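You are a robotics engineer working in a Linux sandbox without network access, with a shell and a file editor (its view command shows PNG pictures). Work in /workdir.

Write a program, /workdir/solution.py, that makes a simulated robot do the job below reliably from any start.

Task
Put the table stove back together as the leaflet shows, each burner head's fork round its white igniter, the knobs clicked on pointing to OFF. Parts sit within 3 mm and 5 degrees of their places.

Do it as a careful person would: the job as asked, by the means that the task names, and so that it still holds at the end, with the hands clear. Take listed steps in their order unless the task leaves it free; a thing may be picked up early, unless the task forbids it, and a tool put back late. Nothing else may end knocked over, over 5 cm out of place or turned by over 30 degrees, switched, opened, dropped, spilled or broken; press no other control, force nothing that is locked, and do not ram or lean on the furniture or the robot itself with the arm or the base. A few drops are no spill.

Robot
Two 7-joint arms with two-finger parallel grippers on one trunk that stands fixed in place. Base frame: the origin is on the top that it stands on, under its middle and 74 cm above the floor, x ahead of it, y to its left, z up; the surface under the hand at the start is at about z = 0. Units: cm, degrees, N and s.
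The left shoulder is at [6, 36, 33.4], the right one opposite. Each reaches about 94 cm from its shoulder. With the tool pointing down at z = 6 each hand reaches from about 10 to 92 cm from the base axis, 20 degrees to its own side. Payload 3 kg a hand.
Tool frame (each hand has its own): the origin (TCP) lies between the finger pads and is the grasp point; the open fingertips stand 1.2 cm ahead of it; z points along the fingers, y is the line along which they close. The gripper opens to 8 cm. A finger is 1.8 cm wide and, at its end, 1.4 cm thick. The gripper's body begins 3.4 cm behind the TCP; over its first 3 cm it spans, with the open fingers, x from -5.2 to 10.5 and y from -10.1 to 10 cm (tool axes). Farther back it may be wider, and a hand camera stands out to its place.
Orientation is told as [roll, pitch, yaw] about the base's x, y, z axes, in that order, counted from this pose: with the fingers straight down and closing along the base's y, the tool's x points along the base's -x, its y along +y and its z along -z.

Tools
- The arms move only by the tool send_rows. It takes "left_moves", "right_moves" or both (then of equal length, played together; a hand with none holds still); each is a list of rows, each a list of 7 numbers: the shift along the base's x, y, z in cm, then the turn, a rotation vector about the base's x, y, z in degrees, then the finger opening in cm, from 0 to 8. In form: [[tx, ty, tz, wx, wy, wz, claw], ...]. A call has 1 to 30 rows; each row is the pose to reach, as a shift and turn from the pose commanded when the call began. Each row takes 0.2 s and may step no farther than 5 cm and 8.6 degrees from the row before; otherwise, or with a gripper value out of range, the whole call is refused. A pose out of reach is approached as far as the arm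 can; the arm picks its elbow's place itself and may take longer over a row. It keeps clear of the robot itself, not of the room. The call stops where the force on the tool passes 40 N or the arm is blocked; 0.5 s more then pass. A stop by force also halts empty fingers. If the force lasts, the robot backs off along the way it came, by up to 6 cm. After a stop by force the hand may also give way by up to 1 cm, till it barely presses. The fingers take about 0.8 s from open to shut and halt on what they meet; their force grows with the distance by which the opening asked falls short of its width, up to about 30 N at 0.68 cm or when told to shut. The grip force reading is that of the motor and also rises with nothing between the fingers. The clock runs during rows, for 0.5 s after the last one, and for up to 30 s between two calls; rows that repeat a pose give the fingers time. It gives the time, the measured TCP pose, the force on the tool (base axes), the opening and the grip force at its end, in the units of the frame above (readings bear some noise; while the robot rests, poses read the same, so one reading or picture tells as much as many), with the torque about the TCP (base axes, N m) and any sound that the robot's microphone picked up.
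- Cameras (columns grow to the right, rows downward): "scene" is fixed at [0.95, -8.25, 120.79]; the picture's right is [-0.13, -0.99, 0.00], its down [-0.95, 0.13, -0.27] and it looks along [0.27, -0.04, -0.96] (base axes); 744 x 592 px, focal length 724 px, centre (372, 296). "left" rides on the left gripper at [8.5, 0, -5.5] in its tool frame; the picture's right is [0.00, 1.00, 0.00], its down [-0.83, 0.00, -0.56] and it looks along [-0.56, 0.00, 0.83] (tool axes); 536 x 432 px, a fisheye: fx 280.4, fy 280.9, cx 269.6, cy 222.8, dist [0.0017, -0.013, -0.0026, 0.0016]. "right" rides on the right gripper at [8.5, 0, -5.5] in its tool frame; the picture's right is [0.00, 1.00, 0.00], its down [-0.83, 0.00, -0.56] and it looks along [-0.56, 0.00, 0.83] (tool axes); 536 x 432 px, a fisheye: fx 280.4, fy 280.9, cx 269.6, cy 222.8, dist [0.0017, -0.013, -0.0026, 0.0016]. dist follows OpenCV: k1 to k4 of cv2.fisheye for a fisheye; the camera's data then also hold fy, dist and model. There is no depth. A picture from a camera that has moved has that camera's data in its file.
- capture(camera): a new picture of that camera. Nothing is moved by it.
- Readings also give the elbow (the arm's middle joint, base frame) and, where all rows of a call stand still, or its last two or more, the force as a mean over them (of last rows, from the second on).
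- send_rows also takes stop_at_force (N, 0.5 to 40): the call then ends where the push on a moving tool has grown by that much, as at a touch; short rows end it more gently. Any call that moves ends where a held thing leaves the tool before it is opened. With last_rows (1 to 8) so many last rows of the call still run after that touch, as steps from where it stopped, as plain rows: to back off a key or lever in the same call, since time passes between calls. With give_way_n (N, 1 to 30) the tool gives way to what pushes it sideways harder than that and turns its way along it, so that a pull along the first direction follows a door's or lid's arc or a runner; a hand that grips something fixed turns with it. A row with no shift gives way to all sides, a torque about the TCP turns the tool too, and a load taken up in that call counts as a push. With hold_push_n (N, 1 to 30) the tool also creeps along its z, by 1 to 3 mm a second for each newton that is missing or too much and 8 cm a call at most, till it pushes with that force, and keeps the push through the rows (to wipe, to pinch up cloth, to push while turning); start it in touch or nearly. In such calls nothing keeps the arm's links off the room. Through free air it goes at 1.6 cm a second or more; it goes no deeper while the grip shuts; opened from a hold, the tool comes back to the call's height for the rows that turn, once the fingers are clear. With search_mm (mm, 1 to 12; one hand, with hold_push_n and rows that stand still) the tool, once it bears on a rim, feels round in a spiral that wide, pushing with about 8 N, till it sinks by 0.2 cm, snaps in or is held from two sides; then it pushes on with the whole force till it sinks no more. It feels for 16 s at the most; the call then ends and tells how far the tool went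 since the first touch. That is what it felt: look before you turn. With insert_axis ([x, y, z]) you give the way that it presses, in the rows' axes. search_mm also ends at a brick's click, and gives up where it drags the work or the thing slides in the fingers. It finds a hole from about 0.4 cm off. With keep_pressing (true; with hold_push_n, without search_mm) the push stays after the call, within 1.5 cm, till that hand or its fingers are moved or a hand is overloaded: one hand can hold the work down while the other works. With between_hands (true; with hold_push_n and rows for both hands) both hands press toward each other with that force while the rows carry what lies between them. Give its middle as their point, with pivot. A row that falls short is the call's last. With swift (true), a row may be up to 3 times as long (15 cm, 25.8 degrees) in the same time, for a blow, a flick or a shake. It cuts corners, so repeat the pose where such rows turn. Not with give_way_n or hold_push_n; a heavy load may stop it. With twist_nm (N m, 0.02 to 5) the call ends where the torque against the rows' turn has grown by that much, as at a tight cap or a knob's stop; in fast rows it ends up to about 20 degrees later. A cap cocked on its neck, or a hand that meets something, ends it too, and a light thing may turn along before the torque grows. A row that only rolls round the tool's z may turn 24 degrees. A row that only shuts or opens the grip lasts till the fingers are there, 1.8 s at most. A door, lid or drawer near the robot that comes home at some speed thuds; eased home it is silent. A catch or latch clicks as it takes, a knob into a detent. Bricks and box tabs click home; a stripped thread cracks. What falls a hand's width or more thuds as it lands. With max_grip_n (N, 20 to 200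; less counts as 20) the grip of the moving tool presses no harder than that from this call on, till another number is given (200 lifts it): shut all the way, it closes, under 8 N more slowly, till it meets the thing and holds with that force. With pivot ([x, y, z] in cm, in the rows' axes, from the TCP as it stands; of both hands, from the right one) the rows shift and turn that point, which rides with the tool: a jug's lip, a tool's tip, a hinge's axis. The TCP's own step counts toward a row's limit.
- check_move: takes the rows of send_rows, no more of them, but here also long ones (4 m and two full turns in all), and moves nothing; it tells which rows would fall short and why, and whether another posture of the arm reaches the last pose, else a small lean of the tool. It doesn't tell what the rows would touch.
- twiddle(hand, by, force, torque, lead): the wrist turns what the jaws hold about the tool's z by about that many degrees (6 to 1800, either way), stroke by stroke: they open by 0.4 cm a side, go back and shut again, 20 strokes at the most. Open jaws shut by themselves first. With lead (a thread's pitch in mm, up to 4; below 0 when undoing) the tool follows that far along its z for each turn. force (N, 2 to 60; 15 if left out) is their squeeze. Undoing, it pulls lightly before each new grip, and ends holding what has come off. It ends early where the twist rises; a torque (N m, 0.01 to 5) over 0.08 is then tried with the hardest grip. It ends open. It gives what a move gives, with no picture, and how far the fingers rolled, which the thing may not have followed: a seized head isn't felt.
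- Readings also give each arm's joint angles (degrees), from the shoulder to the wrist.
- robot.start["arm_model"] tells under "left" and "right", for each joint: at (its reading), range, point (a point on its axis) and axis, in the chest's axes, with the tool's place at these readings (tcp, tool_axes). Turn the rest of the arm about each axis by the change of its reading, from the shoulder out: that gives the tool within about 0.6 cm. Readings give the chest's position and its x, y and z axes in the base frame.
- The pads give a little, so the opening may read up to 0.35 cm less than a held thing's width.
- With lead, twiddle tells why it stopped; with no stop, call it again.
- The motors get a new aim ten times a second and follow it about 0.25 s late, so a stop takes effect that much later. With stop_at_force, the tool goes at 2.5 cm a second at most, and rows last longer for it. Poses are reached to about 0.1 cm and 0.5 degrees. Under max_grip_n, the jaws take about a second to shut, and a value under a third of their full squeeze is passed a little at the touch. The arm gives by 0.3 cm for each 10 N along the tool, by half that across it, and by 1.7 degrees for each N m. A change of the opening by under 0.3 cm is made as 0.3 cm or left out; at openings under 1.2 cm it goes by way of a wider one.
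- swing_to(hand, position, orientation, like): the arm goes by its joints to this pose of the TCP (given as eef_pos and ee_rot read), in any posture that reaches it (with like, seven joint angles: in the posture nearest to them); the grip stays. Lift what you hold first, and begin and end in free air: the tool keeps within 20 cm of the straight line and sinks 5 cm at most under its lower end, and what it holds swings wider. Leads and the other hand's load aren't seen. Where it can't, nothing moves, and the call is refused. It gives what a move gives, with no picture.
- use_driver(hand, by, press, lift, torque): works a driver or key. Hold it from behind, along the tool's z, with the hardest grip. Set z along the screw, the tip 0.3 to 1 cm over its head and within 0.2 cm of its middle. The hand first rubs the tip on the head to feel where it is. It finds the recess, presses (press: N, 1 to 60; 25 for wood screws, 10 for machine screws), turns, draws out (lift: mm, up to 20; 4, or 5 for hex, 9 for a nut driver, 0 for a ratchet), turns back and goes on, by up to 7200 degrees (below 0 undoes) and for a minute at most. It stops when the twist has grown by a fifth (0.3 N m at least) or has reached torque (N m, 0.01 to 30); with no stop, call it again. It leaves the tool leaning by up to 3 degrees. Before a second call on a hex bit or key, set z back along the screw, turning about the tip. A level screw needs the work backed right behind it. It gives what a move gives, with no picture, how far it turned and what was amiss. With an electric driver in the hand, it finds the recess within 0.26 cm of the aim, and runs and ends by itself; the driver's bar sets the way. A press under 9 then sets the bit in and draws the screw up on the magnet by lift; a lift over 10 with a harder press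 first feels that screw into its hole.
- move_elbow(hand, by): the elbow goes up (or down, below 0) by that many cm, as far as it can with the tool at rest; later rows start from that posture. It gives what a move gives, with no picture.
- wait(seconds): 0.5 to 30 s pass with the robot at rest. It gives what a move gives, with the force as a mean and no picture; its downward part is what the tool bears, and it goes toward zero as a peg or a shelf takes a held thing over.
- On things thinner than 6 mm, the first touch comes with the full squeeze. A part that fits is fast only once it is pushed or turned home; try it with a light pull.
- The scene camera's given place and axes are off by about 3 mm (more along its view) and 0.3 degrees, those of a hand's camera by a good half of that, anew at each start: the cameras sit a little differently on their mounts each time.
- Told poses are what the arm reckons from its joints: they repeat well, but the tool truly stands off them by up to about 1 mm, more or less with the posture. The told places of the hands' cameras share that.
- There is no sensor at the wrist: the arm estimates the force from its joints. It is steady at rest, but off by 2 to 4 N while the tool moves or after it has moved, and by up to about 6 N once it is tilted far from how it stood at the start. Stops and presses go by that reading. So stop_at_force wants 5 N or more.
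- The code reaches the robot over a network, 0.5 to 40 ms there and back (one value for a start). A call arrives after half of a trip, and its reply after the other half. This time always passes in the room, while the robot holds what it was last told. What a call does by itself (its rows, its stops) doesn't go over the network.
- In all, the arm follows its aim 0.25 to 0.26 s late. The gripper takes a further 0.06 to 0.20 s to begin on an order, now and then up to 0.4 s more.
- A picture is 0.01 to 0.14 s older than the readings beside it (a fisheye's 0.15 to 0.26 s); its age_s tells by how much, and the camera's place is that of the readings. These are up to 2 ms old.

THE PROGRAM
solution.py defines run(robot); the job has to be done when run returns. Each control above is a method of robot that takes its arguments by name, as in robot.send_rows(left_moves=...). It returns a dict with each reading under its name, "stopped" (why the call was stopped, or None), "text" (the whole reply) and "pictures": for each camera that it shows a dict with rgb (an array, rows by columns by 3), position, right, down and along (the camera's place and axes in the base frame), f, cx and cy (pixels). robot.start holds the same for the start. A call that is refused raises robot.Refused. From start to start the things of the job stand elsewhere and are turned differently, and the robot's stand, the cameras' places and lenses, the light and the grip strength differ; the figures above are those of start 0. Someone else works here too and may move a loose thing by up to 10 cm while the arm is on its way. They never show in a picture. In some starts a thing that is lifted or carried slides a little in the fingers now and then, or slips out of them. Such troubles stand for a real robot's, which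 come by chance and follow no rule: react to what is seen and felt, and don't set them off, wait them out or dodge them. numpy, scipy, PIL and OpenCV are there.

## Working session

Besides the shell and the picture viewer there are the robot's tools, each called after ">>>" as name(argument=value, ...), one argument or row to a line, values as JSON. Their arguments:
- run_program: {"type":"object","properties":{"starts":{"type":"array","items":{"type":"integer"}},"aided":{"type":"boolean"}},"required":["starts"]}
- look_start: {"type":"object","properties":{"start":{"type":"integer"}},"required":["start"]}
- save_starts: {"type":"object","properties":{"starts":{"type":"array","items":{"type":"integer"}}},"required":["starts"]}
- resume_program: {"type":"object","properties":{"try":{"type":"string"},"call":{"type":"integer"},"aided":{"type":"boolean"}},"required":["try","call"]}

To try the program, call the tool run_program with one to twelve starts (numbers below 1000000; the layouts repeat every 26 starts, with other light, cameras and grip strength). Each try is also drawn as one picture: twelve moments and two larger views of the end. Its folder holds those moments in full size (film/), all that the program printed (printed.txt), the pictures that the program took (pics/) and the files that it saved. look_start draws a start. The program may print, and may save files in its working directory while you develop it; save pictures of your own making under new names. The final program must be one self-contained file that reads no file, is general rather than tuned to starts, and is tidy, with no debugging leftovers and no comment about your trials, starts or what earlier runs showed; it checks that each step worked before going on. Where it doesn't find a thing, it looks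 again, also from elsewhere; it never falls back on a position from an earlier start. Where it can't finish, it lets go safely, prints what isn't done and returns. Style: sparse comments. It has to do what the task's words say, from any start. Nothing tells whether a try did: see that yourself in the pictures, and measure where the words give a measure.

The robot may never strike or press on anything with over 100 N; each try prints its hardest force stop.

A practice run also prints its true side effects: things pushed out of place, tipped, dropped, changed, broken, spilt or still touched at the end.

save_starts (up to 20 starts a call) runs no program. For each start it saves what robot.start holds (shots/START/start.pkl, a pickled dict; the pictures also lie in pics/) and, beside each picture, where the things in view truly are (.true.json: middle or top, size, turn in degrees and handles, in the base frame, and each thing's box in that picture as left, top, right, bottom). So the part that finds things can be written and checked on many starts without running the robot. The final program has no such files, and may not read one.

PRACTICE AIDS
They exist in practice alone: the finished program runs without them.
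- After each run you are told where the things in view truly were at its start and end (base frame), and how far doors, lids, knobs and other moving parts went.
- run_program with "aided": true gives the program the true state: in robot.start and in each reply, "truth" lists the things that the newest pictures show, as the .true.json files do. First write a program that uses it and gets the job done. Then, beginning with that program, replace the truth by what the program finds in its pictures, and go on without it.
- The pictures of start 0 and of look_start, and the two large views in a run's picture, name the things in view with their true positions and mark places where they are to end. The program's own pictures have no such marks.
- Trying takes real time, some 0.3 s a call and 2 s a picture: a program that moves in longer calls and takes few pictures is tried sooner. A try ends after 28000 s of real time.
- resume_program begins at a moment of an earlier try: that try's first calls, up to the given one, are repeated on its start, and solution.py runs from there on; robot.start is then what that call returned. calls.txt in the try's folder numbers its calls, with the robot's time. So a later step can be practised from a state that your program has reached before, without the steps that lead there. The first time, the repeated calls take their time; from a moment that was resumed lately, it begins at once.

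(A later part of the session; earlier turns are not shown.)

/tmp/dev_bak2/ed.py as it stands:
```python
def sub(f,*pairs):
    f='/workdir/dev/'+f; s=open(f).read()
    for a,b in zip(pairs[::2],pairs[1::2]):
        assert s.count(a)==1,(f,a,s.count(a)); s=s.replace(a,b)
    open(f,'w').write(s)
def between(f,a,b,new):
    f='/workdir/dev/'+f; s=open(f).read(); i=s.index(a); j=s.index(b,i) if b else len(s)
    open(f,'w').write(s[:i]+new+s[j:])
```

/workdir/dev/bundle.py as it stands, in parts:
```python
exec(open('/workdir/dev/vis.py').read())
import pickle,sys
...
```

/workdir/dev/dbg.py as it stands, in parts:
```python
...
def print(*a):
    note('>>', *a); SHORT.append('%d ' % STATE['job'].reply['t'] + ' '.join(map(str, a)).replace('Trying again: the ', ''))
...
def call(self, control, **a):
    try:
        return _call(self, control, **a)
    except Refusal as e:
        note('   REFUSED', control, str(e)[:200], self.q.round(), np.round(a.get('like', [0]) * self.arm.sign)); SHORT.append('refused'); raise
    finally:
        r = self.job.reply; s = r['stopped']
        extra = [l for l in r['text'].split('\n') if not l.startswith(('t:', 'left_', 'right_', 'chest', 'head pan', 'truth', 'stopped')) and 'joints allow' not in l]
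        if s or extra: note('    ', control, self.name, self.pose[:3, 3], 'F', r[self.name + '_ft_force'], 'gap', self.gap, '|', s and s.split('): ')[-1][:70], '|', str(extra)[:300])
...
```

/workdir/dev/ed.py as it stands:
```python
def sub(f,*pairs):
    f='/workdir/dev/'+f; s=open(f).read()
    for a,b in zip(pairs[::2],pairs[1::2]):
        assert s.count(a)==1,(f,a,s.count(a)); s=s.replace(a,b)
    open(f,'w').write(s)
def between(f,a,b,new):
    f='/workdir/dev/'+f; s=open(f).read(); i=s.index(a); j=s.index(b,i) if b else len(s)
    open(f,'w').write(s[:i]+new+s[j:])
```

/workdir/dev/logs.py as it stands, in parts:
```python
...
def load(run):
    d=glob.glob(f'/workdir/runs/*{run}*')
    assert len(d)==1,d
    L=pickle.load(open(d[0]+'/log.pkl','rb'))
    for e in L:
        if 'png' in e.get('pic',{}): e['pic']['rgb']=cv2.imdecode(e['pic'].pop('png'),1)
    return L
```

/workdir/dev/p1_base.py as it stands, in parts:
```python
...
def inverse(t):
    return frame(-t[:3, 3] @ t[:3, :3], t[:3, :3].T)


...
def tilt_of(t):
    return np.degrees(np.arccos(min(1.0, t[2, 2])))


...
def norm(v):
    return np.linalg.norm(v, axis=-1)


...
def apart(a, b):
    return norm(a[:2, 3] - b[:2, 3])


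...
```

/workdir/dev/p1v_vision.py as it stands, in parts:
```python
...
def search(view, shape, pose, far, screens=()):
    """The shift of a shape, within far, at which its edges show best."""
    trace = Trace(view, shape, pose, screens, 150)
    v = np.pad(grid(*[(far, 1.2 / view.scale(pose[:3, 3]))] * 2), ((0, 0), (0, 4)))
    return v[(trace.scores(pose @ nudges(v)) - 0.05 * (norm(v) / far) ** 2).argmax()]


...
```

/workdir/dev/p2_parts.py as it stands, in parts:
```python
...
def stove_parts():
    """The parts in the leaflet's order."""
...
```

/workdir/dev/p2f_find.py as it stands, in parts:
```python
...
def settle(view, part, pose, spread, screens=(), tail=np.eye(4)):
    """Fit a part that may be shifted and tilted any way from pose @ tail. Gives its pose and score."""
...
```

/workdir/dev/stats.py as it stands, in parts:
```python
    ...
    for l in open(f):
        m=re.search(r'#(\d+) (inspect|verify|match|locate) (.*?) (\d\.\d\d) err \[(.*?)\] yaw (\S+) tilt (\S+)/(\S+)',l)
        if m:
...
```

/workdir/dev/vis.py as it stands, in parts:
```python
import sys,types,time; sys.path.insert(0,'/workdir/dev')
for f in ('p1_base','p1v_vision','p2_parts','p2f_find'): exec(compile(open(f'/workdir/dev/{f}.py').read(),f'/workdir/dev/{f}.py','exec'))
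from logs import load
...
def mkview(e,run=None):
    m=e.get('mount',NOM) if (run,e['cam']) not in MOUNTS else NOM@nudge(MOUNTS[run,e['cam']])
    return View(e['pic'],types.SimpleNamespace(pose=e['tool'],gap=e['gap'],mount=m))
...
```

```bash
cd /workdir/runs && f() { echo == $1; awk -v a=$2 -v b=$3 '$1>=a && $1<=b' 021_start$1/trace.txt | grep -v "sight\|parts cpu" | sed 's/array//g' | cut -c1-175 | head -${4:-16}; }; f 90 475 700; f 82 1074 1400 20; f 84 286 600 10; f 92 430 780 12; f 78 1045 1400 14; grep -h "40 N\|passed" 021_start82/trace.txt | cut -c1-200
```

```text
== 90
 479.4   #62 inspect small flame crown 0.67 err [ 0.03 -0.03 -0.02] yaw 0.0 tilt 0.3/1 true [42.9, -18.3, 14.7] gap 4.13
 481.9   #63 inspect small flame crown 0.59 err [-0.    0.04 -0.02] yaw 0.0 tilt 0.3/0 true [43.0, -18.3, 10.8] gap 4.13
 487.7      send_rows left [ 42.99 -18.34   8.94] F [-0.4, -0.5, -0.8] gap 4.13 | the force on the tool changed by as much as was asked; the commanded p | []
 487.7   high -0.03
 491.7   #64 verify small flame crown 0.30 err [-0.03 -0.03 -0.01] yaw 0.0 tilt 0.5/0 true [43.0, -18.3, 8.2] gap 5.04
 491.7 >> Trying again: the small flame crown does not sit right.
 508.9   #65 rims [ 43.   -18.27] [([ 51.74, -16.22,  11.05]), ([48.35, -2.51, 11.87]), ([ 50.53, -20.24,  10.68])]
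 534.5   #68 unravel small flame crown [ 51.74 -16.22  11.05] 3 0.21 err [10.92  1.79  2.81] yaw 0.0 tilt 103.9/0 true [43.0, -18.3, 8.2] cpu 9
 560.8   #71 unravel small flame crown [48.35 -2.51 11.87] 3 0.11 err [ 5.21 16.97  3.89] yaw 0.0 tilt 125.8/0 true [43.0, -18.3, 8.2] cpu 9
 587.8   #74 unravel small flame crown [ 50.53 -20.24  10.68] 3 0.11 err [ 8.06 -2.19  2.01] yaw 0.0 tilt 118.1/0 true [43.0, -18.3, 8.2] cpu 10
 615.4   #77 unravel small flame crown [ 43.   -18.27   8.2 ] 3 0.26 err [-0.08 -0.11 -0.04] yaw 0.0 tilt 8.7/0 true [43.0, -18.3, 8.2] cpu 8
 647.4 stove [40.91 -7.96] 0.2 score 0.85 cpu 0.6
 647.4   #80 rims [ 43.   -18.27] [([ 43.96, -21.26,  12.26]), ([ 95.5 , -77.15,   1.35]), ([ 32.17, -24.72,   6.06])]
 688.2   #86 unravel small flame crown [ 43.96 -21.26  12.26] 3 0.21 err [ 0.72 -3.42  3.85] yaw 0.0 tilt 125.2/0 true [43.0, -18.3, 8.2] cpu 9
== 82
1074.8      send_rows right [ 45.18 -10.95  13.52] F [-1.3, 1.7, -0.4] gap 5.87 | None | ['stops so far: 1, the hardest at 40 N']
1074.8 >> Trying again: DROP seat small burner cap.
1075.8      send_rows right [ 45.16 -10.96  15.02] F [-1.5, 0.1, -1.6] gap 5.87 | None | ['stops so far: 1, the hardest at 40 N']
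1077.4      send_rows right [ 45.17 -10.96  15.01] F [-1.5, 0.3, -1.4] gap 7.98 | None | ['stops so far: 1, the hardest at 40 N']
1083.5      swing_to right [ 43.23 -11.06  21.98] F [-1.0, 1.5, -3.0] gap 7.98 | None | ['stops so far: 1, the hardest at 40 N']
1084.6      wait right [ 43.23 -11.05  21.97] F [-0.9, 1.5, -3.0] gap 7.98 | None | ['stops so far: 1, the hardest at 40 N']
1088.2      swing_to right [ 46.25 -12.8   21.98] F [-1.2, 1.2, -0.8] gap 7.98 | None | ['stops so far: 1, the hardest at 40 N']
1089.3      wait right [ 46.24 -12.79  21.98] F [-1.2, 1.3, -0.8] gap 7.98 | None | ['stops so far: 1, the hardest at 40 N']
1092.8      swing_to right [46.24 -9.26 22.  ] F [-0.7, 0.4, -0.9] gap 7.98 | None | ['stops so far: 1, the hardest at 40 N']
1093.9      wait right [46.24 -9.27 21.99] F [-0.9, 0.3, -1.0] gap 7.98 | None | ['stops so far: 1, the hardest at 40 N']
1093.9   #124 rims [ 45.19 -11.03] [([43.2 , -7.88,  8.31]), ([53.81, -7.89, 10.86]), ([51.96, -9.11, 12.45])]
1107.5      swing_to right [41.24 -7.9  17.03] F [-0.6, 0.8, -1.2] gap 7.98 | None | ['stops so far: 1, the hardest at 40 N']
1108.6      wait right [41.24 -7.9  17.03] F [-0.7, 0.9, -1.3] gap 7.98 | None | ['stops so far: 1, the hardest at 40 N']
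1112.4      swing_to right [44.24 -9.65 17.03] F [-1.0, 1.0, -0.9] gap 7.98 | None | ['stops so far: 1, the hardest at 40 N']
1113.4      wait right [44.24 -9.64 17.03] F [-0.9, 1.0, -0.8] gap 7.98 | None | ['stops so far: 1, the hardest at 40 N']
1116.9      swing_to right [44.19 -6.12 17.03] F [-2.6, -0.5, -0.9] gap 7.98 | None | ['stops so far: 1, the hardest at 40 N']
1118.0      wait right [44.19 -6.13 17.04] F [-2.3, -0.4, -0.9] gap 7.98 | None | ['stops so far: 1, the hardest at 40 N']
1118.0   #127 unravel small burner cap [43.2  -7.88  8.31] 3 0.36 err [ 0.07  0.13 -0.02] yaw 0.0 tilt 67.9/68 true [43.3, -8.1, 8.3] cpu 9
1133.4      swing_to right [51.86 -7.93 19.59] F [-1.4, 0.6, -0.1] gap 7.98 | None | ['stops so far: 1, the hardest at 40 N']
1134.5      wait right [51.86 -7.93 19.58] F [-1.4, 0.7, -0.2] gap 7.98 | None | ['stops so far: 1, the hardest at 40 N']
== 84
 286.3      send_rows left [30.5  35.43 14.53] F [-1.2, -0.6, 1.4] gap 6.86 | None | ['heard: thud']
 286.3 >> Trying again: DROP tumble large burner head.
 309.6   #36 rims [30.26 35.72] [([15.46, 43.43,  1.72])]
 358.8 stove [41.15  2.82] -3.3 score 0.93 cpu 0.8
 358.8 >> Trying again: there is no way to grip the large burner head.
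 412.3 stove [41.14  2.78] -3.3 score 0.93 cpu 0.7
 412.3 >> Trying again: there is no way to grip the large burner head.
 464.2 stove [41.15  2.8 ] -3.3 score 0.93 cpu 0.8
 464.2 >> Trying again: there is no way to grip the large burner head.
 518.3 stove [41.17  2.8 ] -3.3 score 0.93 cpu 0.5
== 92
 430.3 >> Trying again: DROP part small burner head.
 445.1   #50 rims [42.09  2.1 ] [([ 57.04, -18.17,   7.52]), ([ 51.69, -14.38,  11.88])]
 473.1   #53 unravel small burner head [ 57.04 -18.17   7.52] 3 0.19 err [ 15.19 -20.46  -0.77] yaw -133.4 tilt 90.7/0 true [41.6, 1.6, 9.0] cpu 36
 516.6   #56 unravel small burner head [ 51.69 -14.38  11.88] 3 0.28 err [ 11.18 -16.18   2.03] yaw -96.0 tilt 102.8/0 true [41.6, 1.6, 9.0] cpu 32
 572.8 stove [40.9  -7.77] -0.9 score 0.82 cpu 0.5
 572.8   #59 rims [42.09  2.1 ] [([  6.05, -27.96,   0.95])]
 622.6 stove [40.9 -7.8] -1.0 score 0.84 cpu 0.5
 622.6   #65 rims [42.09  2.1 ] [([  5.75, -28.53,   0.94]), ([ 57.67, -15.37,   6.83]), ([ 11.9 , -32.82,   2.11])]
 661.2   #71 unravel small burner head [ 57.67 -15.37   6.83] 3 0.24 err [ 18.03 -16.06  -2.01] yaw 170.8 tilt 107.9/0 true [41.6, 1.6, 9.0] cpu 24
 712.2 stove [40.92 -7.75] -1.0 score 0.82 cpu 0.6
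 712.2   #74 rims [42.09  2.1 ] [([  5.7 , -28.15,   0.19]), ([3.82, 0.21, 0.02]), ([30.48,  6.65,  8.54])]
 744.6   #80 unravel small burner head [3.82 0.21 0.02] 2 0.08 err [-38.05  -0.93  -7.81] yaw -119.5 tilt 171.7/0 true [41.6, 1.6, 9.0] cpu 16
== 78
1045.6 >> Trying again: DROP seat coffee pot ring.
1068.6   #126 rims [ 44.33 -15.85] [([ 30.65, -12.84,  13.71]), ([ 68.15, -34.11,   5.04]), ([ 76.67, -32.08,   0.99])]
1093.5   #129 unravel coffee pot ring [ 30.65 -12.84  13.71] 3 0.35 err [-12.64   3.42   1.18] yaw 0.0 tilt 102.9/14 true [44.2, -16.1, 11.4] cpu 10
1120.6   #132 unravel coffee pot ring [ 43.25 -16.38  11.43] 3 0.32 err [-0.09 -0.12  0.67] yaw 0.0 tilt 168.6/14 true [44.2, -16.1, 11.4] cpu 8
1155.4 stove [41.61 -6.04] -2.1 score 0.71 cpu 0.5
1170.8   #141 unravel coffee pot ring [-0.19 53.95  0.93] 2 0.34 err [-44.58  69.15 -11.38] yaw 0.0 tilt 59.1/14 true [44.2, -16.1, 11.4] cpu 8
1170.8 PLAN coffee pot ring [-0.19 53.95  0.  ] left 300 [0.   0.   0.12] 12 cpu 16.5
1199.4   #143 match coffee pot ring 0.07 err [-44.4   71.54 -10.8 ] yaw 0.0 tilt 0.0/14 true [44.2, -16.1, 11.4]
1199.4 >> Trying again: the coffee pot ring is no longer where it was.
1201.0      send_rows left [ 2.7  54.08 12.82] F [1.4, -2.3, 1.4] gap 7.1 | None | ['left hand out of reach, approached as far as the arm can: row 4 (row 4: joint 5, 6 at its 
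1223.6   #144 rims [ 44.33 -15.85] [([ 30.62, -12.85,  13.83]), ([ 66.92, -32.18,   6.61]), ([48.43,  2.25, 11.67])]
1248.3   #147 unravel coffee pot ring [ 30.62 -12.85  13.83] 3 0.33 err [-12.44   4.02   2.17] yaw 0.0 tilt 99.9/14 true [44.2, -16.1, 11.4] cpu 13
1277.7   #150 unravel coffee pot ring [48.43  2.25 11.67] 3 0.29 err [ 4.31 18.24 -0.17] yaw 0.0 tilt 47.7/14 true [44.2, -16.1, 11.4] cpu 12
1307.3   #153 unravel coffee pot ring [ 43.25 -16.38  11.43] 3 0.40 err [-0.08 -0.17  0.86] yaw 0.0 tilt 173.0/14 true [44.2, -16.1, 11.4] cpu 10
 868.5      send_rows right [26.94  4.4   1.55] F [-3.5, -0.8, -2.1] gap 4.43 | the force on the tool passed its limit at 40 N (the readings are from  | ['stops so far: 1, the hardest at 40 N']
 870.4      send_rows right [26.94  4.39  4.62] F [-3.2, -0.9, -3.2] gap 4.12 | None | ['stops so far: 1, the hardest at 40 N']
 871.6      swing_to right [26.95  4.46 13.92] F [-3.0, -0.3, -3.9] gap 4.12 | None | ['stops so far: 1, the hardest at 40 N']
 872.6      wait right [26.94  4.48 13.91] F [-3.1, -0.2, -3.7] gap 4.12 | None | ['stops so far: 1, the hardest at 40 N']
 874.0      send_rows right [26.9   4.48 15.  ] F [-3.8, -0.4, -3.3] gap 4.12 | None | ['stops so far: 1, the hardest at 40 N']
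 874.0      swing_to right [26.9   4.48 15.  ] F [-3.8, -0.4, -3.3] gap 4.12 | None | ['stops so far: 1, the hardest at 40 N']
 877.0      swing_to right [ 49.85 -22.98  19.14] F [-2.8, -1.8, -2.3] gap 4.12 | None | ['stops so far: 1, the hardest at 40 N']
 879.6      swing_to right [ 32.65 -33.77  24.95] F [-2.7, -0.8, -3.4] gap 4.12 | None | ['stops so far: 1, the hardest at 40 N']
 880.8      swing_to right [ 32.7  -33.74  15.39] F [-2.9, 0.1, -2.3] gap 4.12 | None | ['stops so far: 1, the hardest at 40 N']
 884.3      send_rows right [ 32.61 -33.74  11.19] F [-3.3, -0.8, -2.5] gap 4.12 | None | ['stops so far: 1, the hardest at 40 N']
 885.8      send_rows right [ 32.61 -33.74  11.18] F [-3.1, -0.8, -1.5] gap 5.62 | None | ['heard: thud', 'stops so far: 1, the hardest at 40 N']
 887.6      send_rows right [ 32.59 -33.78  18.16] F [-3.6, -0.3, -1.3] gap 5.62 | None | ['stops so far: 1, the hardest at 40 N']
 893.0      swing_to right [ 41.9  -36.    51.56] F [-0.7, 0.5, -2.2] gap 5.62 | None | ['stops so far: 1, the hardest at 40 N']
 894.4      send_rows left [41.8  36.01 51.53] F [1.2, 0.1, 0.1] gap 8.0 | None | ['stops so far: 1, the hardest at 40 N']
 899.2      swing_to left [ 29.51 -22.98  33.93] F [0.7, 0.3, -0.7] gap 8.0 | None | ['stops so far: 1, the hardest at 40 N']
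 900.1      swing_to left [ 28.1  -27.17  34.65] F [1.3, -0.1, 0.8] gap 8.0 | None | ['stops so far: 1, the hardest at 40 N']
 901.1      swing_to left [ 26.43 -29.38  27.26] F [2.7, 1.0, 0.9] gap 8.0 | None | ['stops so far: 1, the hardest at 40 N']
 902.2      swing_to left [ 29.63 -34.14  21.98] F [2.7, 1.0, 1.1] gap 8.0 | None | ['stops so far: 1, the hardest at 40 N']
 903.2      wait left [ 29.64 -34.12  22.03] F [2.7, 1.0, 1.6] gap 8.0 | None | ['stops so far: 1, the hardest at 40 N']
 910.5      swing_to left [ 32.52 -35.89  21.93] F [1.3, -0.2, -0.8] gap 8.0 | None | ['stops so far: 1, the hardest at 40 N']
 911.5      wait left [ 32.6  -35.86  22.  ] F [2.3, 0.0, -0.3] gap 8.0 | None | ['stops so far: 1, the hardest at 40 N']
 915.2      swing_to left [ 32.54 -32.41  22.06] F [0.4, 1.3, 0.7] gap 8.0 | None | ['stops so far: 1, the hardest at 40 N']
 916.2      wait left [ 32.54 -32.41  22.05] F [0.4, 1.3, 0.6] gap 8.0 | None | ['stops so far: 1, the hardest at 40 N']
 927.5      swing_to left [ 32.96 -32.4    8.73] F [0.4, 1.1, 0.0] gap 8.0 | None | ['stops so far: 1, the hardest at 40 N']
 928.5      wait left [ 32.94 -32.4    8.73] F [0.4, 1.1, 0.0] gap 8.0 | None | ['stops so far: 1, the hardest at 40 N']
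 935.1      swing_to left [ 35.94 -34.15   8.74] F [-0.6, 0.6, 0.9] gap 8.0 | None | ['stops so far: 1, the hardest at 40 N']
 936.1      wait left [ 35.94 -34.15   8.75] F [-0.5, 0.6, 0.9] gap 8.0 | None | ['stops so far: 1, the hardest at 40 N']
 939.8      swing_to left [ 35.96 -30.72   8.77] F [1.6, 1.3, -0.6] gap 8.0 | None | ['stops so far: 1, the hardest at 40 N']
 940.8      wait left [ 35.96 -30.7    8.74] F [1.5, 1.0, -0.6] gap 8.0 | None | ['stops so far: 1, the hardest at 40 N']
 952.8      swing_to left [ 33.25 -33.18  11.24] F [1.3, 0.3, 0.2] gap 8.0 | None | ['stops so far: 1, the hardest at 40 N']
 953.8      wait left [ 33.27 -33.17  11.22] F [1.3, 0.3, 0.1] gap 8.0 | None | ['stops so far: 1, the hardest at 40 N']
 960.4      swing_to left [ 36.25 -34.9   11.23] F [0.0, 1.4, -0.2] gap 8.0 | None | ['stops so far: 1, the hardest at 40 N']
 961.4      wait left [ 36.25 -34.89  11.23] F [-0.1, 1.4, -0.2] gap 8.0 | None | ['stops so far: 1, the hardest at 40 N']
 965.0      swing_to left [ 36.32 -31.46  11.21] F [0.1, -0.5, 0.5] gap 8.0 | None | ['stops so far: 1, the hardest at 40 N']
 966.1      wait left [ 36.3  -31.48  11.23] F [0.2, -0.4, 0.5] gap 8.0 | None | ['stops so far: 1, the hardest at 40 N']
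 977.6      send_rows left [ 36.3  -31.48  11.22] F [0.3, -0.4, 0.7] gap 5.7 | None | ['stops so far: 1, the hardest at 40 N']
 978.6      swing_to left [ 35.   -32.71  14.83] F [1.3, 2.0, 0.7] gap 5.7 | None | ['stops so far: 1, the hardest at 40 N']
 979.7      wait left [ 35.01 -32.71  14.84] F [1.3, 2.0, 0.5] gap 5.7 | None | ['stops so far: 1, the hardest at 40 N']
 980.9      swing_to left [ 35.08 -32.69   3.11] F [1.7, 0.5, 1.3] gap 5.7 | None | ['stops so far: 1, the hardest at 40 N']
 982.0      wait left [ 35.06 -32.7    3.12] F [1.5, 0.2, 1.5] gap 5.7 | None | ['stops so far: 1, the hardest at 40 N']
 982.8      send_rows left [ 34.91 -32.7    3.1 ] F [0.8, 0.4, 1.6] gap 5.7 | None | ['stops so far: 1, the hardest at 40 N']
 984.6      send_rows left [ 35.04 -32.69   1.32] F [-0.1, 1.1, 1.5] gap 5.7 | None | ['stops so far: 1, the hardest at 40 N']
 986.1      send_rows left [ 35.05 -32.7    1.33] F [-0.4, 0.9, 1.6] gap 4.14 | None | ['stops so far: 1, the hardest at 40 N']
 988.0      send_rows left [ 35.02 -32.66   4.31] F [0.3, 1.2, -0.1] gap 4.14 | None | ['stops so far: 1, the hardest at 40 N']
 989.2      swing_to left [ 34.99 -32.71  14.84] F [0.8, 1.7, -1.0] gap 4.14 | None | ['stops so far: 1, the hardest at 40 N']
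 990.3      wait left [ 35.   -32.7   14.82] F [0.8, 1.7, -1.0] gap 4.14 | None | ['stops so far: 1, the hardest at 40 N']
 992.7      swing_to left [ 44.93 -10.48  15.45] F [0.8, 1.9, -0.1] gap 4.14 | None | ['stops so far: 1, the hardest at 40 N']
 993.8      wait left [ 44.92 -10.49  15.43] F [0.7, 1.7, -0.2] gap 4.14 | None | ['stops so far: 1, the hardest at 40 N']
 995.4      send_rows left [ 44.96 -10.5   11.56] F [0.7, 0.8, -0.3] gap 4.14 | None | ['stops so far: 1, the hardest at 40 N']
 996.4      wait left [ 44.95 -10.45  11.52] F [1.2, 1.2, -0.1] gap 4.14 | None | ['stops so far: 1, the hardest at 40 N']
 997.5      send_rows left [ 44.92 -10.56  11.27] F [1.2, 1.2, -0.4] gap 4.14 | None | ['stops so far: 1, the hardest at 40 N']
1002.0      send_rows left [ 45.03 -10.57   8.92] F [-0.4, 1.1, 0.6] gap 4.14 | the force on the tool changed by as much as was asked; the commanded p | ['stops so far: 1, the hardest at 40 N']
1003.3      send_rows left [ 45.03 -10.56   8.91] F [-0.3, 0.8, 0.1] gap 4.96 | None | ['stops so far: 1, the hardest at 40 N']
1005.0      send_rows left [ 44.96 -10.48  15.85] F [1.1, 0.9, 0.1] gap 4.96 | None | ['stops so far: 1, the hardest at 40 N']
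1006.1      wait left [ 45.   -10.53  15.89] F [0.5, 0.9, 0.2] gap 4.96 | None | ['stops so far: 1, the hardest at 40 N']
1009.2      send_rows left [ 45.   -10.53  15.88] F [0.5, 0.8, 0.2] gap 7.26 | None | ['stops so far: 1, the hardest at 40 N']
1012.5      swing_to left [60.19 23.62 21.48] F [1.3, 1.7, 0.2] gap 7.26 | None | ['stops so far: 1, the hardest at 40 N']
1014.3      swing_to left [61.38 31.36 20.99] F [1.2, -0.4, 0.3] gap 7.26 | None | ['stops so far: 1, the hardest at 40 N']
1015.8      swing_to left [58.49 44.97 14.85] F [1.7, -0.2, 1.2] gap 7.26 | None | ['stops so far: 1, the hardest at 40 N']
< truncated lines 135-200 >
...1.9] gap 5.87 | None | ['stops so far: 1, the hardest at 40 N']
1209.7      swing_to right [55.   -8.16 17.25] F [-6.0, -2.3, -1.9] gap 5.87 | None | ['stops so far: 1, the hardest at 40 N']
1210.7      wait right [55.   -8.16 17.25] F [-6.0, -2.5, -1.9] gap 5.87 | None | ['stops so far: 1, the hardest at 40 N']
1212.8      send_rows right [55.   -8.16 17.25] F [-6.0, -2.5, -1.9] gap 7.98 | None | ['stops so far: 1, the hardest at 40 N']
1216.8      swing_to right [ 43.18 -11.03  22.03] F [-2.4, 0.4, -1.7] gap 7.98 | None | ['stops so far: 1, the hardest at 40 N']
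1217.8      wait right [ 43.2  -11.04  22.03] F [-2.5, 0.4, -1.6] gap 7.98 | None | ['stops so far: 1, the hardest at 40 N']
1221.5      swing_to right [ 46.23 -12.78  22.04] F [-1.4, 0.0, -1.5] gap 7.98 | None | ['stops so far: 1, the hardest at 40 N']
1222.6      wait right [ 46.23 -12.78  22.05] F [-1.5, 0.0, -1.6] gap 7.98 | None | ['stops so far: 1, the hardest at 40 N']
1226.1      swing_to right [46.22 -9.3  22.02] F [-1.7, -0.1, -0.6] gap 7.98 | None | ['stops so far: 1, the hardest at 40 N']
1227.2      wait right [46.22 -9.31 22.01] F [-2.0, -0.1, -0.7] gap 7.98 | None | ['stops so far: 1, the hardest at 40 N']
1240.7      swing_to right [41.23 -7.87 17.05] F [-1.0, 0.0, -1.1] gap 7.98 | None | ['stops so far: 1, the hardest at 40 N']
1241.7      wait right [41.23 -7.86 17.06] F [-0.9, 0.0, -1.1] gap 7.98 | None | ['stops so far: 1, the hardest at 40 N']
1245.5      swing_to right [44.18 -9.61 17.09] F [-1.9, 1.0, -2.2] gap 7.98 | None | ['stops so far: 1, the hardest at 40 N']
1246.5      wait right [44.19 -9.61 17.09] F [-1.8, 1.0, -2.2] gap 7.98 | None | ['stops so far: 1, the hardest at 40 N']
1250.0      swing_to right [44.15 -6.16 17.06] F [-2.4, 0.4, -0.1] gap 7.98 | None | ['stops so far: 1, the hardest at 40 N']
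1251.1      wait right [44.15 -6.16 17.06] F [-2.2, 0.4, -0.2] gap 7.98 | None | ['stops so far: 1, the hardest at 40 N']
1265.6      swing_to right [51.28 -8.79 19.83] F [-2.3, 0.5, -1.4] gap 7.98 | None | ['stops so far: 1, the hardest at 40 N']
1266.7      wait right [51.28 -8.79 19.83] F [-2.5, 0.5, -1.4] gap 7.98 | None | ['stops so far: 1, the hardest at 40 N']
1270.3      swing_to right [ 54.28 -10.54  19.8 ] F [-1.5, 0.2, -1.6] gap 7.98 | None | ['stops so far: 1, the hardest at 40 N']
1271.4      wait right [ 54.29 -10.53  19.82] F [-1.3, 0.5, -1.3] gap 7.98 | None | ['stops so far: 1, the hardest at 40 N']
1274.7      swing_to right [54.28 -7.03 19.81] F [-1.8, -0.3, -1.6] gap 7.98 | None | ['stops so far: 1, the hardest at 40 N']
1275.7      wait right [54.27 -7.03 19.81] F [-1.7, -0.4, -1.5] gap 7.98 | None | ['stops so far: 1, the hardest at 40 N']
1292.1      swing_to right [17.89  7.47  8.77] F [-1.2, 0.3, -0.7] gap 7.98 | None | ['stops so far: 1, the hardest at 40 N']
1293.1      wait right [17.9   7.47  8.77] F [-1.3, 0.3, -0.8] gap 7.98 | None | ['stops so far: 1, the hardest at 40 N']
1297.0      swing_to right [20.91  5.74  8.7 ] F [-1.7, 0.6, -1.3] gap 7.98 | None | ['stops so far: 1, the hardest at 40 N']
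1298.0      wait right [20.9   5.74  8.7 ] F [-1.5, 0.6, -1.3] gap 7.98 | None | ['stops so far: 1, the hardest at 40 N']
1301.7      swing_to right [20.86  9.21  8.68] F [-0.9, -0.1, -0.1] gap 7.98 | None | ['stops so far: 1, the hardest at 40 N']
1302.7      wait right [20.86  9.22  8.7 ] F [-0.9, -0.1, -0.3] gap 7.98 | None | ['stops so far: 1, the hardest at 40 N']
1314.5      swing_to right [ 43.   -10.59  17.91] F [-1.1, 0.5, -1.0] gap 7.98 | None | ['stops so far: 1, the hardest at 40 N']
1315.6      wait right [ 42.99 -10.57  17.9 ] F [-1.0, 0.5, -1.2] gap 7.98 | None | ['stops so far: 1, the hardest at 40 N']
1319.4      swing_to right [ 46.   -12.3   17.87] F [-0.6, 0.7, -1.9] gap 7.98 | None | ['stops so far: 1, the hardest at 40 N']
1320.4      wait right [ 46.   -12.29  17.85] F [-1.0, 0.8, -1.8] gap 7.98 | None | ['stops so far: 1, the hardest at 40 N']
1324.0      swing_to right [45.99 -8.81 17.85] F [-0.7, -0.3, -1.5] gap 7.98 | None | ['stops so far: 1, the hardest at 40 N']
1325.0      wait right [45.99 -8.81 17.85] F [-0.7, -0.3, -1.5] gap 7.98 | None | ['stops so far: 1, the hardest at 40 N']
1336.9      swing_to right [56.05 -5.97 34.01] F [-2.1, 1.0, -0.9] gap 7.98 | None | ['stops so far: 1, the hardest at 40 N']
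1338.0      wait right [56.05 -5.96 34.01] F [-2.1, 1.0, -0.8] gap 7.98 | None | ['stops so far: 1, the hardest at 40 N']
1340.4      swing_to right [ 56.02 -38.07  33.99] F [-2.3, 1.0, -2.4] gap 7.98 | None | ['stops so far: 1, the hardest at 40 N']
1341.4      wait right [ 56.04 -38.03  33.98] F [-2.4, 0.8, -2.5] gap 7.98 | None | ['stops so far: 1, the hardest at 40 N']
1343.6      swing_to right [ 30.02 -37.98  33.98] F [-1.7, 1.1, -1.1] gap 7.98 | None | ['stops so far: 1, the hardest at 40 N']
1344.7      wait right [ 30.05 -37.98  33.98] F [-1.8, 1.2, -1.1] gap 7.98 | None | ['stops so far: 1, the hardest at 40 N']
1346.9      swing_to right [28.06 -3.94 34.04] F [-1.0, 0.0, -0.5] gap 7.98 | None | ['stops so far: 1, the hardest at 40 N']
1347.9      wait right [28.07 -3.98 34.04] F [-0.9, 0.0, -0.5] gap 7.98 | None | ['stops so far: 1, the hardest at 40 N']
1350.1      swing_to right [ 41.82 -36.02  51.62] F [-1.6, 0.3, -2.5] gap 7.98 | None | ['stops so far: 1, the hardest at 40 N']
1351.4      send_rows left [41.87 35.98 51.54] F [0.7, 1.9, 0.4] gap 8.0 | None | ['stops so far: 1, the hardest at 40 N']
1353.0      swing_to left [29.99 35.93 33.94] F [0.5, 0.4, 0.5] gap 8.0 | None | ['stops so far: 1, the hardest at 40 N']
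1354.0      wait left [30.03 35.93 33.97] F [0.5, 0.3, 0.4] gap 8.0 | None | ['stops so far: 1, the hardest at 40 N']
1357.0      swing_to left [55.96 36.04 33.95] F [1.7, 0.8, 0.8] gap 8.0 | None | ['stops so far: 1, the hardest at 40 N']
1358.0      wait left [55.96 36.05 33.96] F [1.6, 0.8, 0.8] gap 8.0 | None | ['stops so far: 1, the hardest at 40 N']
1387.0      swing_to left [10.06 -1.65 16.81] F [0.2, 1.8, -1.3] gap 8.0 | None | ['stops so far: 1, the hardest at 40 N']
1388.1      wait left [10.07 -1.66 16.82] F [0.2, 1.9, -1.3] gap 8.0 | None | ['stops so far: 1, the hardest at 40 N']
1390.2      swing_to left [11.05  0.07 16.83] F [-0.6, 2.7, -0.5] gap 8.0 | None | ['stops so far: 1, the hardest at 40 N']
1391.3      wait left [11.05  0.07 16.82] F [-0.6, 2.8, -0.5] gap 8.0 | None | ['stops so far: 1, the hardest at 40 N']
1393.5      swing_to left [10.04  1.78 16.85] F [0.1, 0.4, 0.7] gap 8.0 | None | ['stops so far: 1, the hardest at 40 N']
1394.5      wait left [10.04  1.78 16.84] F [0.2, 0.4, 0.7] gap 8.0 | None | ['stops so far: 1, the hardest at 40 N']
1409.0      swing_to left [15.06 -0.96 17.79] F [-0.1, 1.9, 0.3] gap 8.0 | None | ['stops so far: 1, the hardest at 40 N']
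1411.5      swing_to left [ 42.92 -10.53  17.9 ] F [0.5, 0.6, -0.2] gap 8.0 | None | ['stops so far: 1, the hardest at 40 N']
1412.5      wait left [ 42.88 -10.53  17.91] F [0.5, 0.6, -0.2] gap 8.0 | None | ['stops so far: 1, the hardest at 40 N']
1418.9      swing_to left [ 45.91 -12.28  17.87] F [-0.2, 1.6, 0.7] gap 8.0 | None | ['stops so far: 1, the hardest at 40 N']
1420.0      wait left [ 45.9  -12.29  17.88] F [-0.2, 1.7, 0.8] gap 8.0 | None | ['stops so far: 1, the hardest at 40 N']
1423.5      swing_to left [45.93 -8.81 17.9 ] F [1.2, 1.3, 0.5] gap 8.0 | None | ['stops so far: 1, the hardest at 40 N']
1424.5      wait left [45.94 -8.81 17.9 ] F [1.2, 1.2, 0.4] gap 8.0 | None | ['stops so far: 1, the hardest at 40 N']
1434.9      swing_to left [41.75 36.03 51.57] F [0.6, 0.8, 0.5] gap 8.0 | None | ['stops so far: 1, the hardest at 40 N']
1437.2      swing_to right [49.05  1.03 34.02] F [-2.2, 1.1, -1.1] gap 7.98 | None | ['stops so far: 1, the hardest at 40 N']
1438.2      wait right [49.07  0.99 34.01] F [-2.0, 1.0, -0.8] gap 7.98 | None | ['stops so far: 1, the hardest at 40 N']
1440.3      swing_to right [ 49.09 -31.05  33.99] F [-1.5, 0.7, -0.3] gap 7.98 | None | ['stops so far: 1, the hardest at 40 N']
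1441.3      wait right [ 49.04 -30.96  33.99] F [-1.3, 0.1, -0.6] gap 7.98 | None | ['stops so far: 1, the hardest at 40 N']
1443.6      swing_to right [ 22.99 -30.97  34.03] F [-1.6, 0.8, -2.6] gap 7.98 | None | ['stops so far: 1, the hardest at 40 N']
1444.6      wait right [ 23.01 -30.96  34.04] F [-1.6, 0.8, -2.7] gap 7.98 | None | ['stops so far: 1, the hardest at 40 N']
1446.7      swing_to right [21.06  3.03 34.03] F [-0.8, 0.5, 0.1] gap 7.98 | None | ['stops so far: 1, the hardest at 40 N']
1447.7      wait right [21.07  3.01 34.02] F [-1.2, 1.1, 0.0] gap 7.98 | None | ['stops so far: 1, the hardest at 40 N']
1450.1      swing_to right [ 41.84 -36.06  51.56] F [-2.2, 0.5, -1.1] gap 7.98 | None | ['stops so far: 1, the hardest at 40 N']
1452.6      swing_to left [22.97 43.04 34.  ] F [1.1, -0.5, 1.0] gap 8.0 | None | ['stops so far: 1, the hardest at 40 N']
1453.7      wait left [22.97 43.04 34.  ] F [1.1, -0.5, 0.9] gap 8.0 | None | ['stops so far: 1, the hardest at 40 N']
1456.7      swing_to left [49.04 43.   34.  ] F [1.9, 0.0, -0.1] gap 8.0 | None | ['stops so far: 1, the hardest at 40 N']
1457.7      wait left [48.95 43.07 33.99] F [2.4, 0.0, -0.2] gap 8.0 | None | ['stops so far: 1, the hardest at 40 N']
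1489.2      swing_to left [ 42.92 -10.57  17.88] F [2.0, 1.2, 0.2] gap 8.0 | None | ['stops so far: 1, the hardest at 40 N']
1490.2      wait left [ 42.94 -10.55  17.9 ] F [2.0, 1.2, 0.2] gap 8.0 | None | ['stops so far: 1, the hardest at 40 N']
1496.8      swing_to left [ 45.91 -12.21  17.93] F [1.2, -0.3, -0.8] gap 8.0 | None | ['stops so far: 1, the hardest at 40 N']
1497.9      wait left [ 45.91 -12.21  17.92] F [1.3, -0.4, -0.8] gap 8.0 | None | ['stops so far: 1, the hardest at 40 N']
1501.4      swing_to left [45.9  -8.8  17.89] F [0.5, 1.6, -1.1] gap 8.0 | None | ['stops so far: 1, the hardest at 40 N']
1502.5      wait left [45.9  -8.8  17.88] F [0.5, 1.6, -1.1] gap 8.0 | None | ['stops so far: 1, the hardest at 40 N']
1514.2      swing_to left [41.86 35.93 51.6 ] F [0.1, -0.3, 0.8] gap 8.0 | None | ['stops so far: 1, the hardest at 40 N']
1516.9      swing_to right [62.03 -8.94 34.  ] F [-1.5, 0.4, -0.4] gap 7.98 | None | ['stops so far: 1, the hardest at 40 N']
1517.9      wait right [62.04 -8.97 34.03] F [-1.5, 0.4, -0.3] gap 7.98 | None | ['stops so far: 1, the hardest at 40 N']
1520.2      swing_to right [ 68.16 -23.08  36.75] F [-1.4, 1.5, -0.5] gap 7.98 | None | ['stops so far: 1, the hardest at 40 N']
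1521.3      swing_to right [ 61.96 -40.97  34.01] F [-2.3, 1.7, -1.4] gap 7.98 | None | ['stops so far: 1, the hardest at 40 N']
1522.3      wait right [ 62.04 -40.92  34.  ] F [-1.7, 1.4, -1.2] gap 7.98 | None | ['stops so far: 1, the hardest at 40 N']
1525.3      swing_to right [ 35.98 -41.04  33.99] F [-0.6, 0.0, -1.4] gap 7.98 | None | ['stops so far: 1, the hardest at 40 N']
1526.3      wait right [ 35.99 -41.03  33.99] F [-0.6, 0.1, -1.6] gap 7.98 | None | ['stops so far: 1, the hardest at 40 N']
1528.2      swing_to right [33.99 -6.96 34.04] F [-1.5, -0.5, -1.5] gap 7.98 | None | ['stops so far: 1, the hardest at 40 N']
1529.2      wait right [34.   -6.99 34.04] F [-1.3, -0.4, -1.4] gap 7.98 | None | ['stops so far: 1, the hardest at 40 N']
1531.6      swing_to right [ 41.93 -35.94  51.49] F [-1.8, 0.2, -1.8] gap 7.98 | None | ['stops so far: 1, the hardest at 40 N']
1532.9      swing_to left [36.   33.   33.95] F [1.5, -0.4, 0.4] gap 8.0 | None | ['stops so far: 1, the hardest at 40 N']
1533.9      wait left [36.03 33.01 33.98] F [1.5, -0.4, 0.2] gap 8.0 | None | ['stops so far: 1, the hardest at 40 N']
1536.9      swing_to left [62.06 32.99 34.  ] F [1.6, -0.8, -0.7] gap 8.0 | None | ['stops so far: 1, the hardest at 40 N']
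1538.0      wait left [62.05 33.   34.  ] F [1.6, -0.8, -0.8] gap 8.0 | None | ['stops so far: 1, the hardest at 40 N']
1565.2      swing_to left [12.13 -1.95 12.5 ] F [1.3, 1.2, -1.0] gap 8.0 | None | ['stops so far: 1, the hardest at 40 N']
1566.2      wait left [12.14 -1.95 12.51] F [1.3, 1.2, -1.0] gap 8.0 | None | ['stops so far: 1, the hardest at 40 N']
1568.3      swing_to left [13.13 -0.2  12.6 ] F [0.7, -2.3, -0.3] gap 8.0 | None | ['stops so far: 1, the hardest at 40 N']
1569.4      wait left [13.13 -0.21 12.59] F [0.6, -2.3, -0.5] gap 8.0 | None | ['stops so far: 1, the hardest at 40 N']
1571.6      swing_to left [12.1   1.5  12.57] F [0.8, 0.3, 0.1] gap 8.0 | None | ['stops so far: 1, the hardest at 40 N']
1572.7      wait left [12.12  1.5  12.56] F [0.7, 0.3, 0.1] gap 8.0 | None | ['stops so far: 1, the hardest at 40 N']
1585.2      swing_to left [16.07 -7.1  13.64] F [1.3, 0.8, -0.6] gap 8.0 | None | ['stops so far: 1, the hardest at 40 N']
1586.6      swing_to left [15.23 -4.09 15.05] F [1.0, 0.8, 1.1] gap 8.0 | None | ['stops so far: 1, the hardest at 40 N']
1587.9      swing_to left [14.5  -2.26 14.75] F [1.1, 0.9, 0.4] gap 8.0 | None | ['stops so far: 1, the hardest at 40 N']
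1589.0      swing_to left [11.11 -1.91 14.53] F [1.9, 0.4, 0.3] gap 8.0 | None | ['stops so far: 1, the hardest at 40 N']
1590.0      wait left [11.11 -1.9  14.53] F [1.9, 0.4, 0.3] gap 8.0 | None | ['stops so far: 1, the hardest at 40 N']
1592.4      swing_to left [13.96 -7.56 14.54] F [0.6, 0.9, 0.4] gap 8.0 | None | ['stops so far: 1, the hardest at 40 N']
1594.1      swing_to left [20.85 -8.44 14.56] F [1.2, 1.0, 1.3] gap 8.0 | None | ['stops so far: 1, the hardest at 40 N']
1596.5      swing_to left [14.85 -0.85 14.53] F [0.7, -0.2, 0.5] gap 8.0 | None | ['stops so far: 1, the hardest at 40 N']
1597.5      wait left [14.85 -0.85 14.52] F [0.7, -0.4, 0.7] gap 8.0 | None | ['stops so far: 1, the hardest at 40 N']
1600.7      swing_to left [15.87  0.42 14.61] F [1.9, -0.9, 0.9] gap 8.0 | None | ['stops so far: 1, the hardest at 40 N']
1602.8      swing_to left [11.03  0.11 14.58] F [1.5, 0.6, 1.6] gap 8.0 | None | ['stops so far: 1, the hardest at 40 N']
1603.9      wait left [11.05  0.11 14.57] F [1.7, 0.8, 1.5] gap 8.0 | None | ['stops so far: 1, the hardest at 40 N']
1616.4      swing_to left [ 43.   -10.57  17.9 ] F [2.2, -1.3, -0.1] gap 8.0 | None | ['stops so far: 1, the hardest at 40 N']
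1617.4      wait left [ 42.96 -10.61  17.94] F [2.9, -0.8, 0.4] gap 8.0 | None | ['stops so far: 1, the hardest at 40 N']
1623.8      swing_to left [ 45.91 -12.32  17.94] F [1.9, 0.2, 1.3] gap 8.0 | None | ['stops so far: 1, the hardest at 40 N']
1624.8      wait left [ 45.92 -12.3   17.93] F [1.7, 0.2, 1.9] gap 8.0 | None | ['stops so far: 1, the hardest at 40 N']
1628.4      swing_to left [45.94 -8.81 17.88] F [0.8, -0.6, 0.7] gap 8.0 | None | ['stops so far: 1, the hardest at 40 N']
1629.4      wait left [45.94 -8.81 17.88] F [0.9, -0.6, 0.7] gap 8.0 | None | ['stops so far: 1, the hardest at 40 N']
1637.8      swing_to left [41.75 36.01 51.58] F [1.9, 0.2, 0.0] gap 8.0 | None | ['stops so far: 1, the hardest at 40 N']
```

```bash
cd /workdir/dev && python3 - <<'EOF'
from ed import *
sub('dbg.py',"'truth', 'stopped'))","'truth', 'stopped', 'stops so far'))")
sub('vis.py',"'p2f_find')","'p2f_find','p2g_fallen')")
EOF
cat > /tmp/v1.py <<'EOF'
exec(open('/workdir/dev/vis.py').read())
import glob,re,collections
D=collections.defaultdict(list)
for f in glob.glob('/workdir/runs/0[12][0-9]*/trace.txt'):
    for l in open(f):
        if 'parts cpu' in l and float(l.split()[0])<130:
            for n,s in re.findall(r"\('(\w+)', \[.*?\], ([\d.]+)\)",l): D['stock',n].append(float(s))
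        m=re.search(r'#(\d+) (inspect|verify|match|locate) (.*?) (\d\.\d\d) err \[(.*?)\]',l)
        if m and f.split('/')[3]>'014' and norm(np.array(m[5].split(),float))<.3: D[m[2],m[3]].append(float(m[4]))
for k in sorted(D): a=np.sort(D[k]); print(k,len(a),a[:3],np.median(a))
ALL=stove_parts(); A=collections.defaultdict(list)
for run in ['016_start55','016_start57','016_start59','016_start63','016_start65']:
    L=load(run)
    for e in L:
        if 'place' in e['tag'] and e['hold'] is None:
            names=[p.name for p in ALL]; i=names.index(e['part'])
            k={0:2,1:3,2:4,3:5,4:6,5:7,6:8,7:9,9:10}.get(i)
            if k is None: continue
            part=ALL[k]; v=mkview(e); fit=[(p.shape,pose) for p,(pose,f) in zip(ALL[:i+1],e['parts'])]
            seat=e['stove']@part.seat; pose,s=settle(v,part,seat,(0.2,0.2,0.15,4,4,3),fit); off=inverse(seat)@pose
            A[part.name].append('%.2f%s'%(s,'!'*int(apart(pose,seat)<.26 and -.4<off[2,3]<.2 and tilt_of(pose)<4)))
for k in A: print('absent',k,A[k])
EOF
python3 /tmp/v1.py
```

```text
('inspect', 'coffee pot ring') 82 [0.54 0.55 0.56] 0.715
('inspect', 'gas knob') 160 [0.55 0.58 0.63] 0.805
('inspect', 'large burner cap') 103 [0.57 0.57 0.57] 0.73
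('inspect', 'large burner head') 147 [0.46 0.48 0.53] 0.63
('inspect', 'large drip pan') 131 [0.64 0.66 0.67] 0.79
('inspect', 'large flame crown') 108 [0.57 0.57 0.59] 0.69
('inspect', 'large pan support') 81 [0.63 0.64 0.65] 0.74
('inspect', 'small burner cap') 92 [0.49 0.56 0.56] 0.78
('inspect', 'small burner head') 137 [0.4  0.47 0.49] 0.64
('inspect', 'small drip pan') 115 [0.58 0.58 0.62] 0.76
('inspect', 'small flame crown') 113 [0.5  0.53 0.57] 0.68
('inspect', 'small pan support') 83 [0.59 0.59 0.6 ] 0.71
('locate', 'coffee pot ring') 2 [0.69 0.72] 0.705
('locate', 'large burner cap') 2 [0.69 0.77] 0.73
('locate', 'large drip pan') 5 [0.71 0.72 0.82] 0.82
('locate', 'large flame crown') 4 [0.91 0.93 0.95] 0.94
('locate', 'large pan support') 4 [0.74 0.74 0.76] 0.75
('locate', 'small burner cap') 2 [0.75 0.77] 0.76
('locate', 'small burner head') 17 [0.43 0.47 0.48] 0.55
('locate', 'small drip pan') 4 [0.7  0.74 0.75] 0.745
('locate', 'small flame crown') 2 [0.97 0.98] 0.975
('locate', 'small pan support') 4 [0.68 0.69 0.69] 0.69
('match', 'coffee pot ring') 31 [0.41 0.43 0.56] 0.7
('match', 'gas knob') 95 [0.56 0.58 0.58] 0.77
('match', 'large burner cap') 33 [0.75 0.77 0.78] 0.87
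('match', 'large burner head') 48 [0.57 0.59 0.6 ] 0.69
('match', 'large drip pan') 59 [0.7  0.74 0.75] 0.85
('match', 'large flame crown') 47 [0.37 0.38 0.39] 0.51
('match', 'large pan support') 31 [0.66 0.72 0.73] 0.77
('match', 'small burner cap') 29 [0.67 0.68 0.68] 0.79
('match', 'small burner head') 63 [0.53 0.54 0.55] 0.69
('match', 'small drip pan') 44 [0.75 0.75 0.8 ] 0.87
('match', 'small flame crown') 55 [0.34 0.35 0.36] 0.48
('match', 'small pan support') 35 [0.62 0.66 0.66] 0.71
('stock', 'cring') 54 [0.82 0.83 0.83] 0.905
('stock', 'gknob') 108 [0.63 0.65 0.68] 0.78
('stock', 'lcap') 54 [0.72 0.74 0.77] 0.87
('stock', 'lcrown') 54 [0.72 0.73 0.76] 0.84
('stock', 'lhead') 54 [0.59 0.59 0.6 ] 0.67
('stock', 'lpan') 54 [0.83 0.83 0.83] 0.88
('stock', 'lsupport') 54 [0.75 0.75 0.77] 0.8
('stock', 'scap') 54 [0.63 0.65 0.65] 0.84
('stock', 'scrown') 54 [0.66 0.67 0.69] 0.79
('stock', 'shead') 53 [0.47 0.51 0.52] 0.67
('stock', 'span') 54 [0.76 0.77 0.78] 0.86
('stock', 'ssupport') 54 [0.68 0.7  0.7 ] 0.76
('verify', 'coffee pot ring') 25 [0.65 0.67 0.68] 0.73
('verify', 'gas knob') 48 [0.68 0.71 0.72] 0.8
('verify', 'large burner cap') 26 [0.6  0.63 0.67] 0.785
('verify', 'large burner head') 34 [0.42 0.42 0.45] 0.53
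('verify', 'large drip pan') 36 [0.61 0.64 0.69] 0.755
('verify', 'large flame crown') 30 [0.37 0.44 0.47] 0.53
('verify', 'large pan support') 25 [0.59 0.63 0.65] 0.69
('verify', 'small burner cap') 25 [0.61 0.61 0.62] 0.7
('verify', 'small burner head') 32 [0.48 0.49 0.51] 0.59
('verify', 'small drip pan') 36 [0.58 0.59 0.62] 0.69
('verify', 'small flame crown') 28 [0.3  0.36 0.38] 0.45
('verify', 'small pan support') 25 [0.61 0.61 0.62] 0.69
absent large burner head ['0.17!', '0.15!', '0.14!', '0.09!', '0.17!']
absent small burner head ['0.17!', '0.17!', '0.16!', '0.13!', '0.17!']
absent large flame crown ['0.26!', '0.31!', '0.26!', '0.30!', '0.29!']
absent small flame crown ['0.28!', '0.27!', '0.18!', '0.34!', '0.29!']
absent large burner cap ['0.31', '0.25!', '0.46', '0.41', '0.31']
absent small burner cap ['0.18!', '0.21!', '0.27!', '0.41', '0.34!']
absent large pan support ['0.17', '0.19', '0.11!', '0.16', '0.09!']
absent small pan support ['0.06!', '0.17', '0.21', '0.22', '0.18']
absent coffee pot ring ['0.25', '0.19', '0.22', '0.25', '0.10']
```

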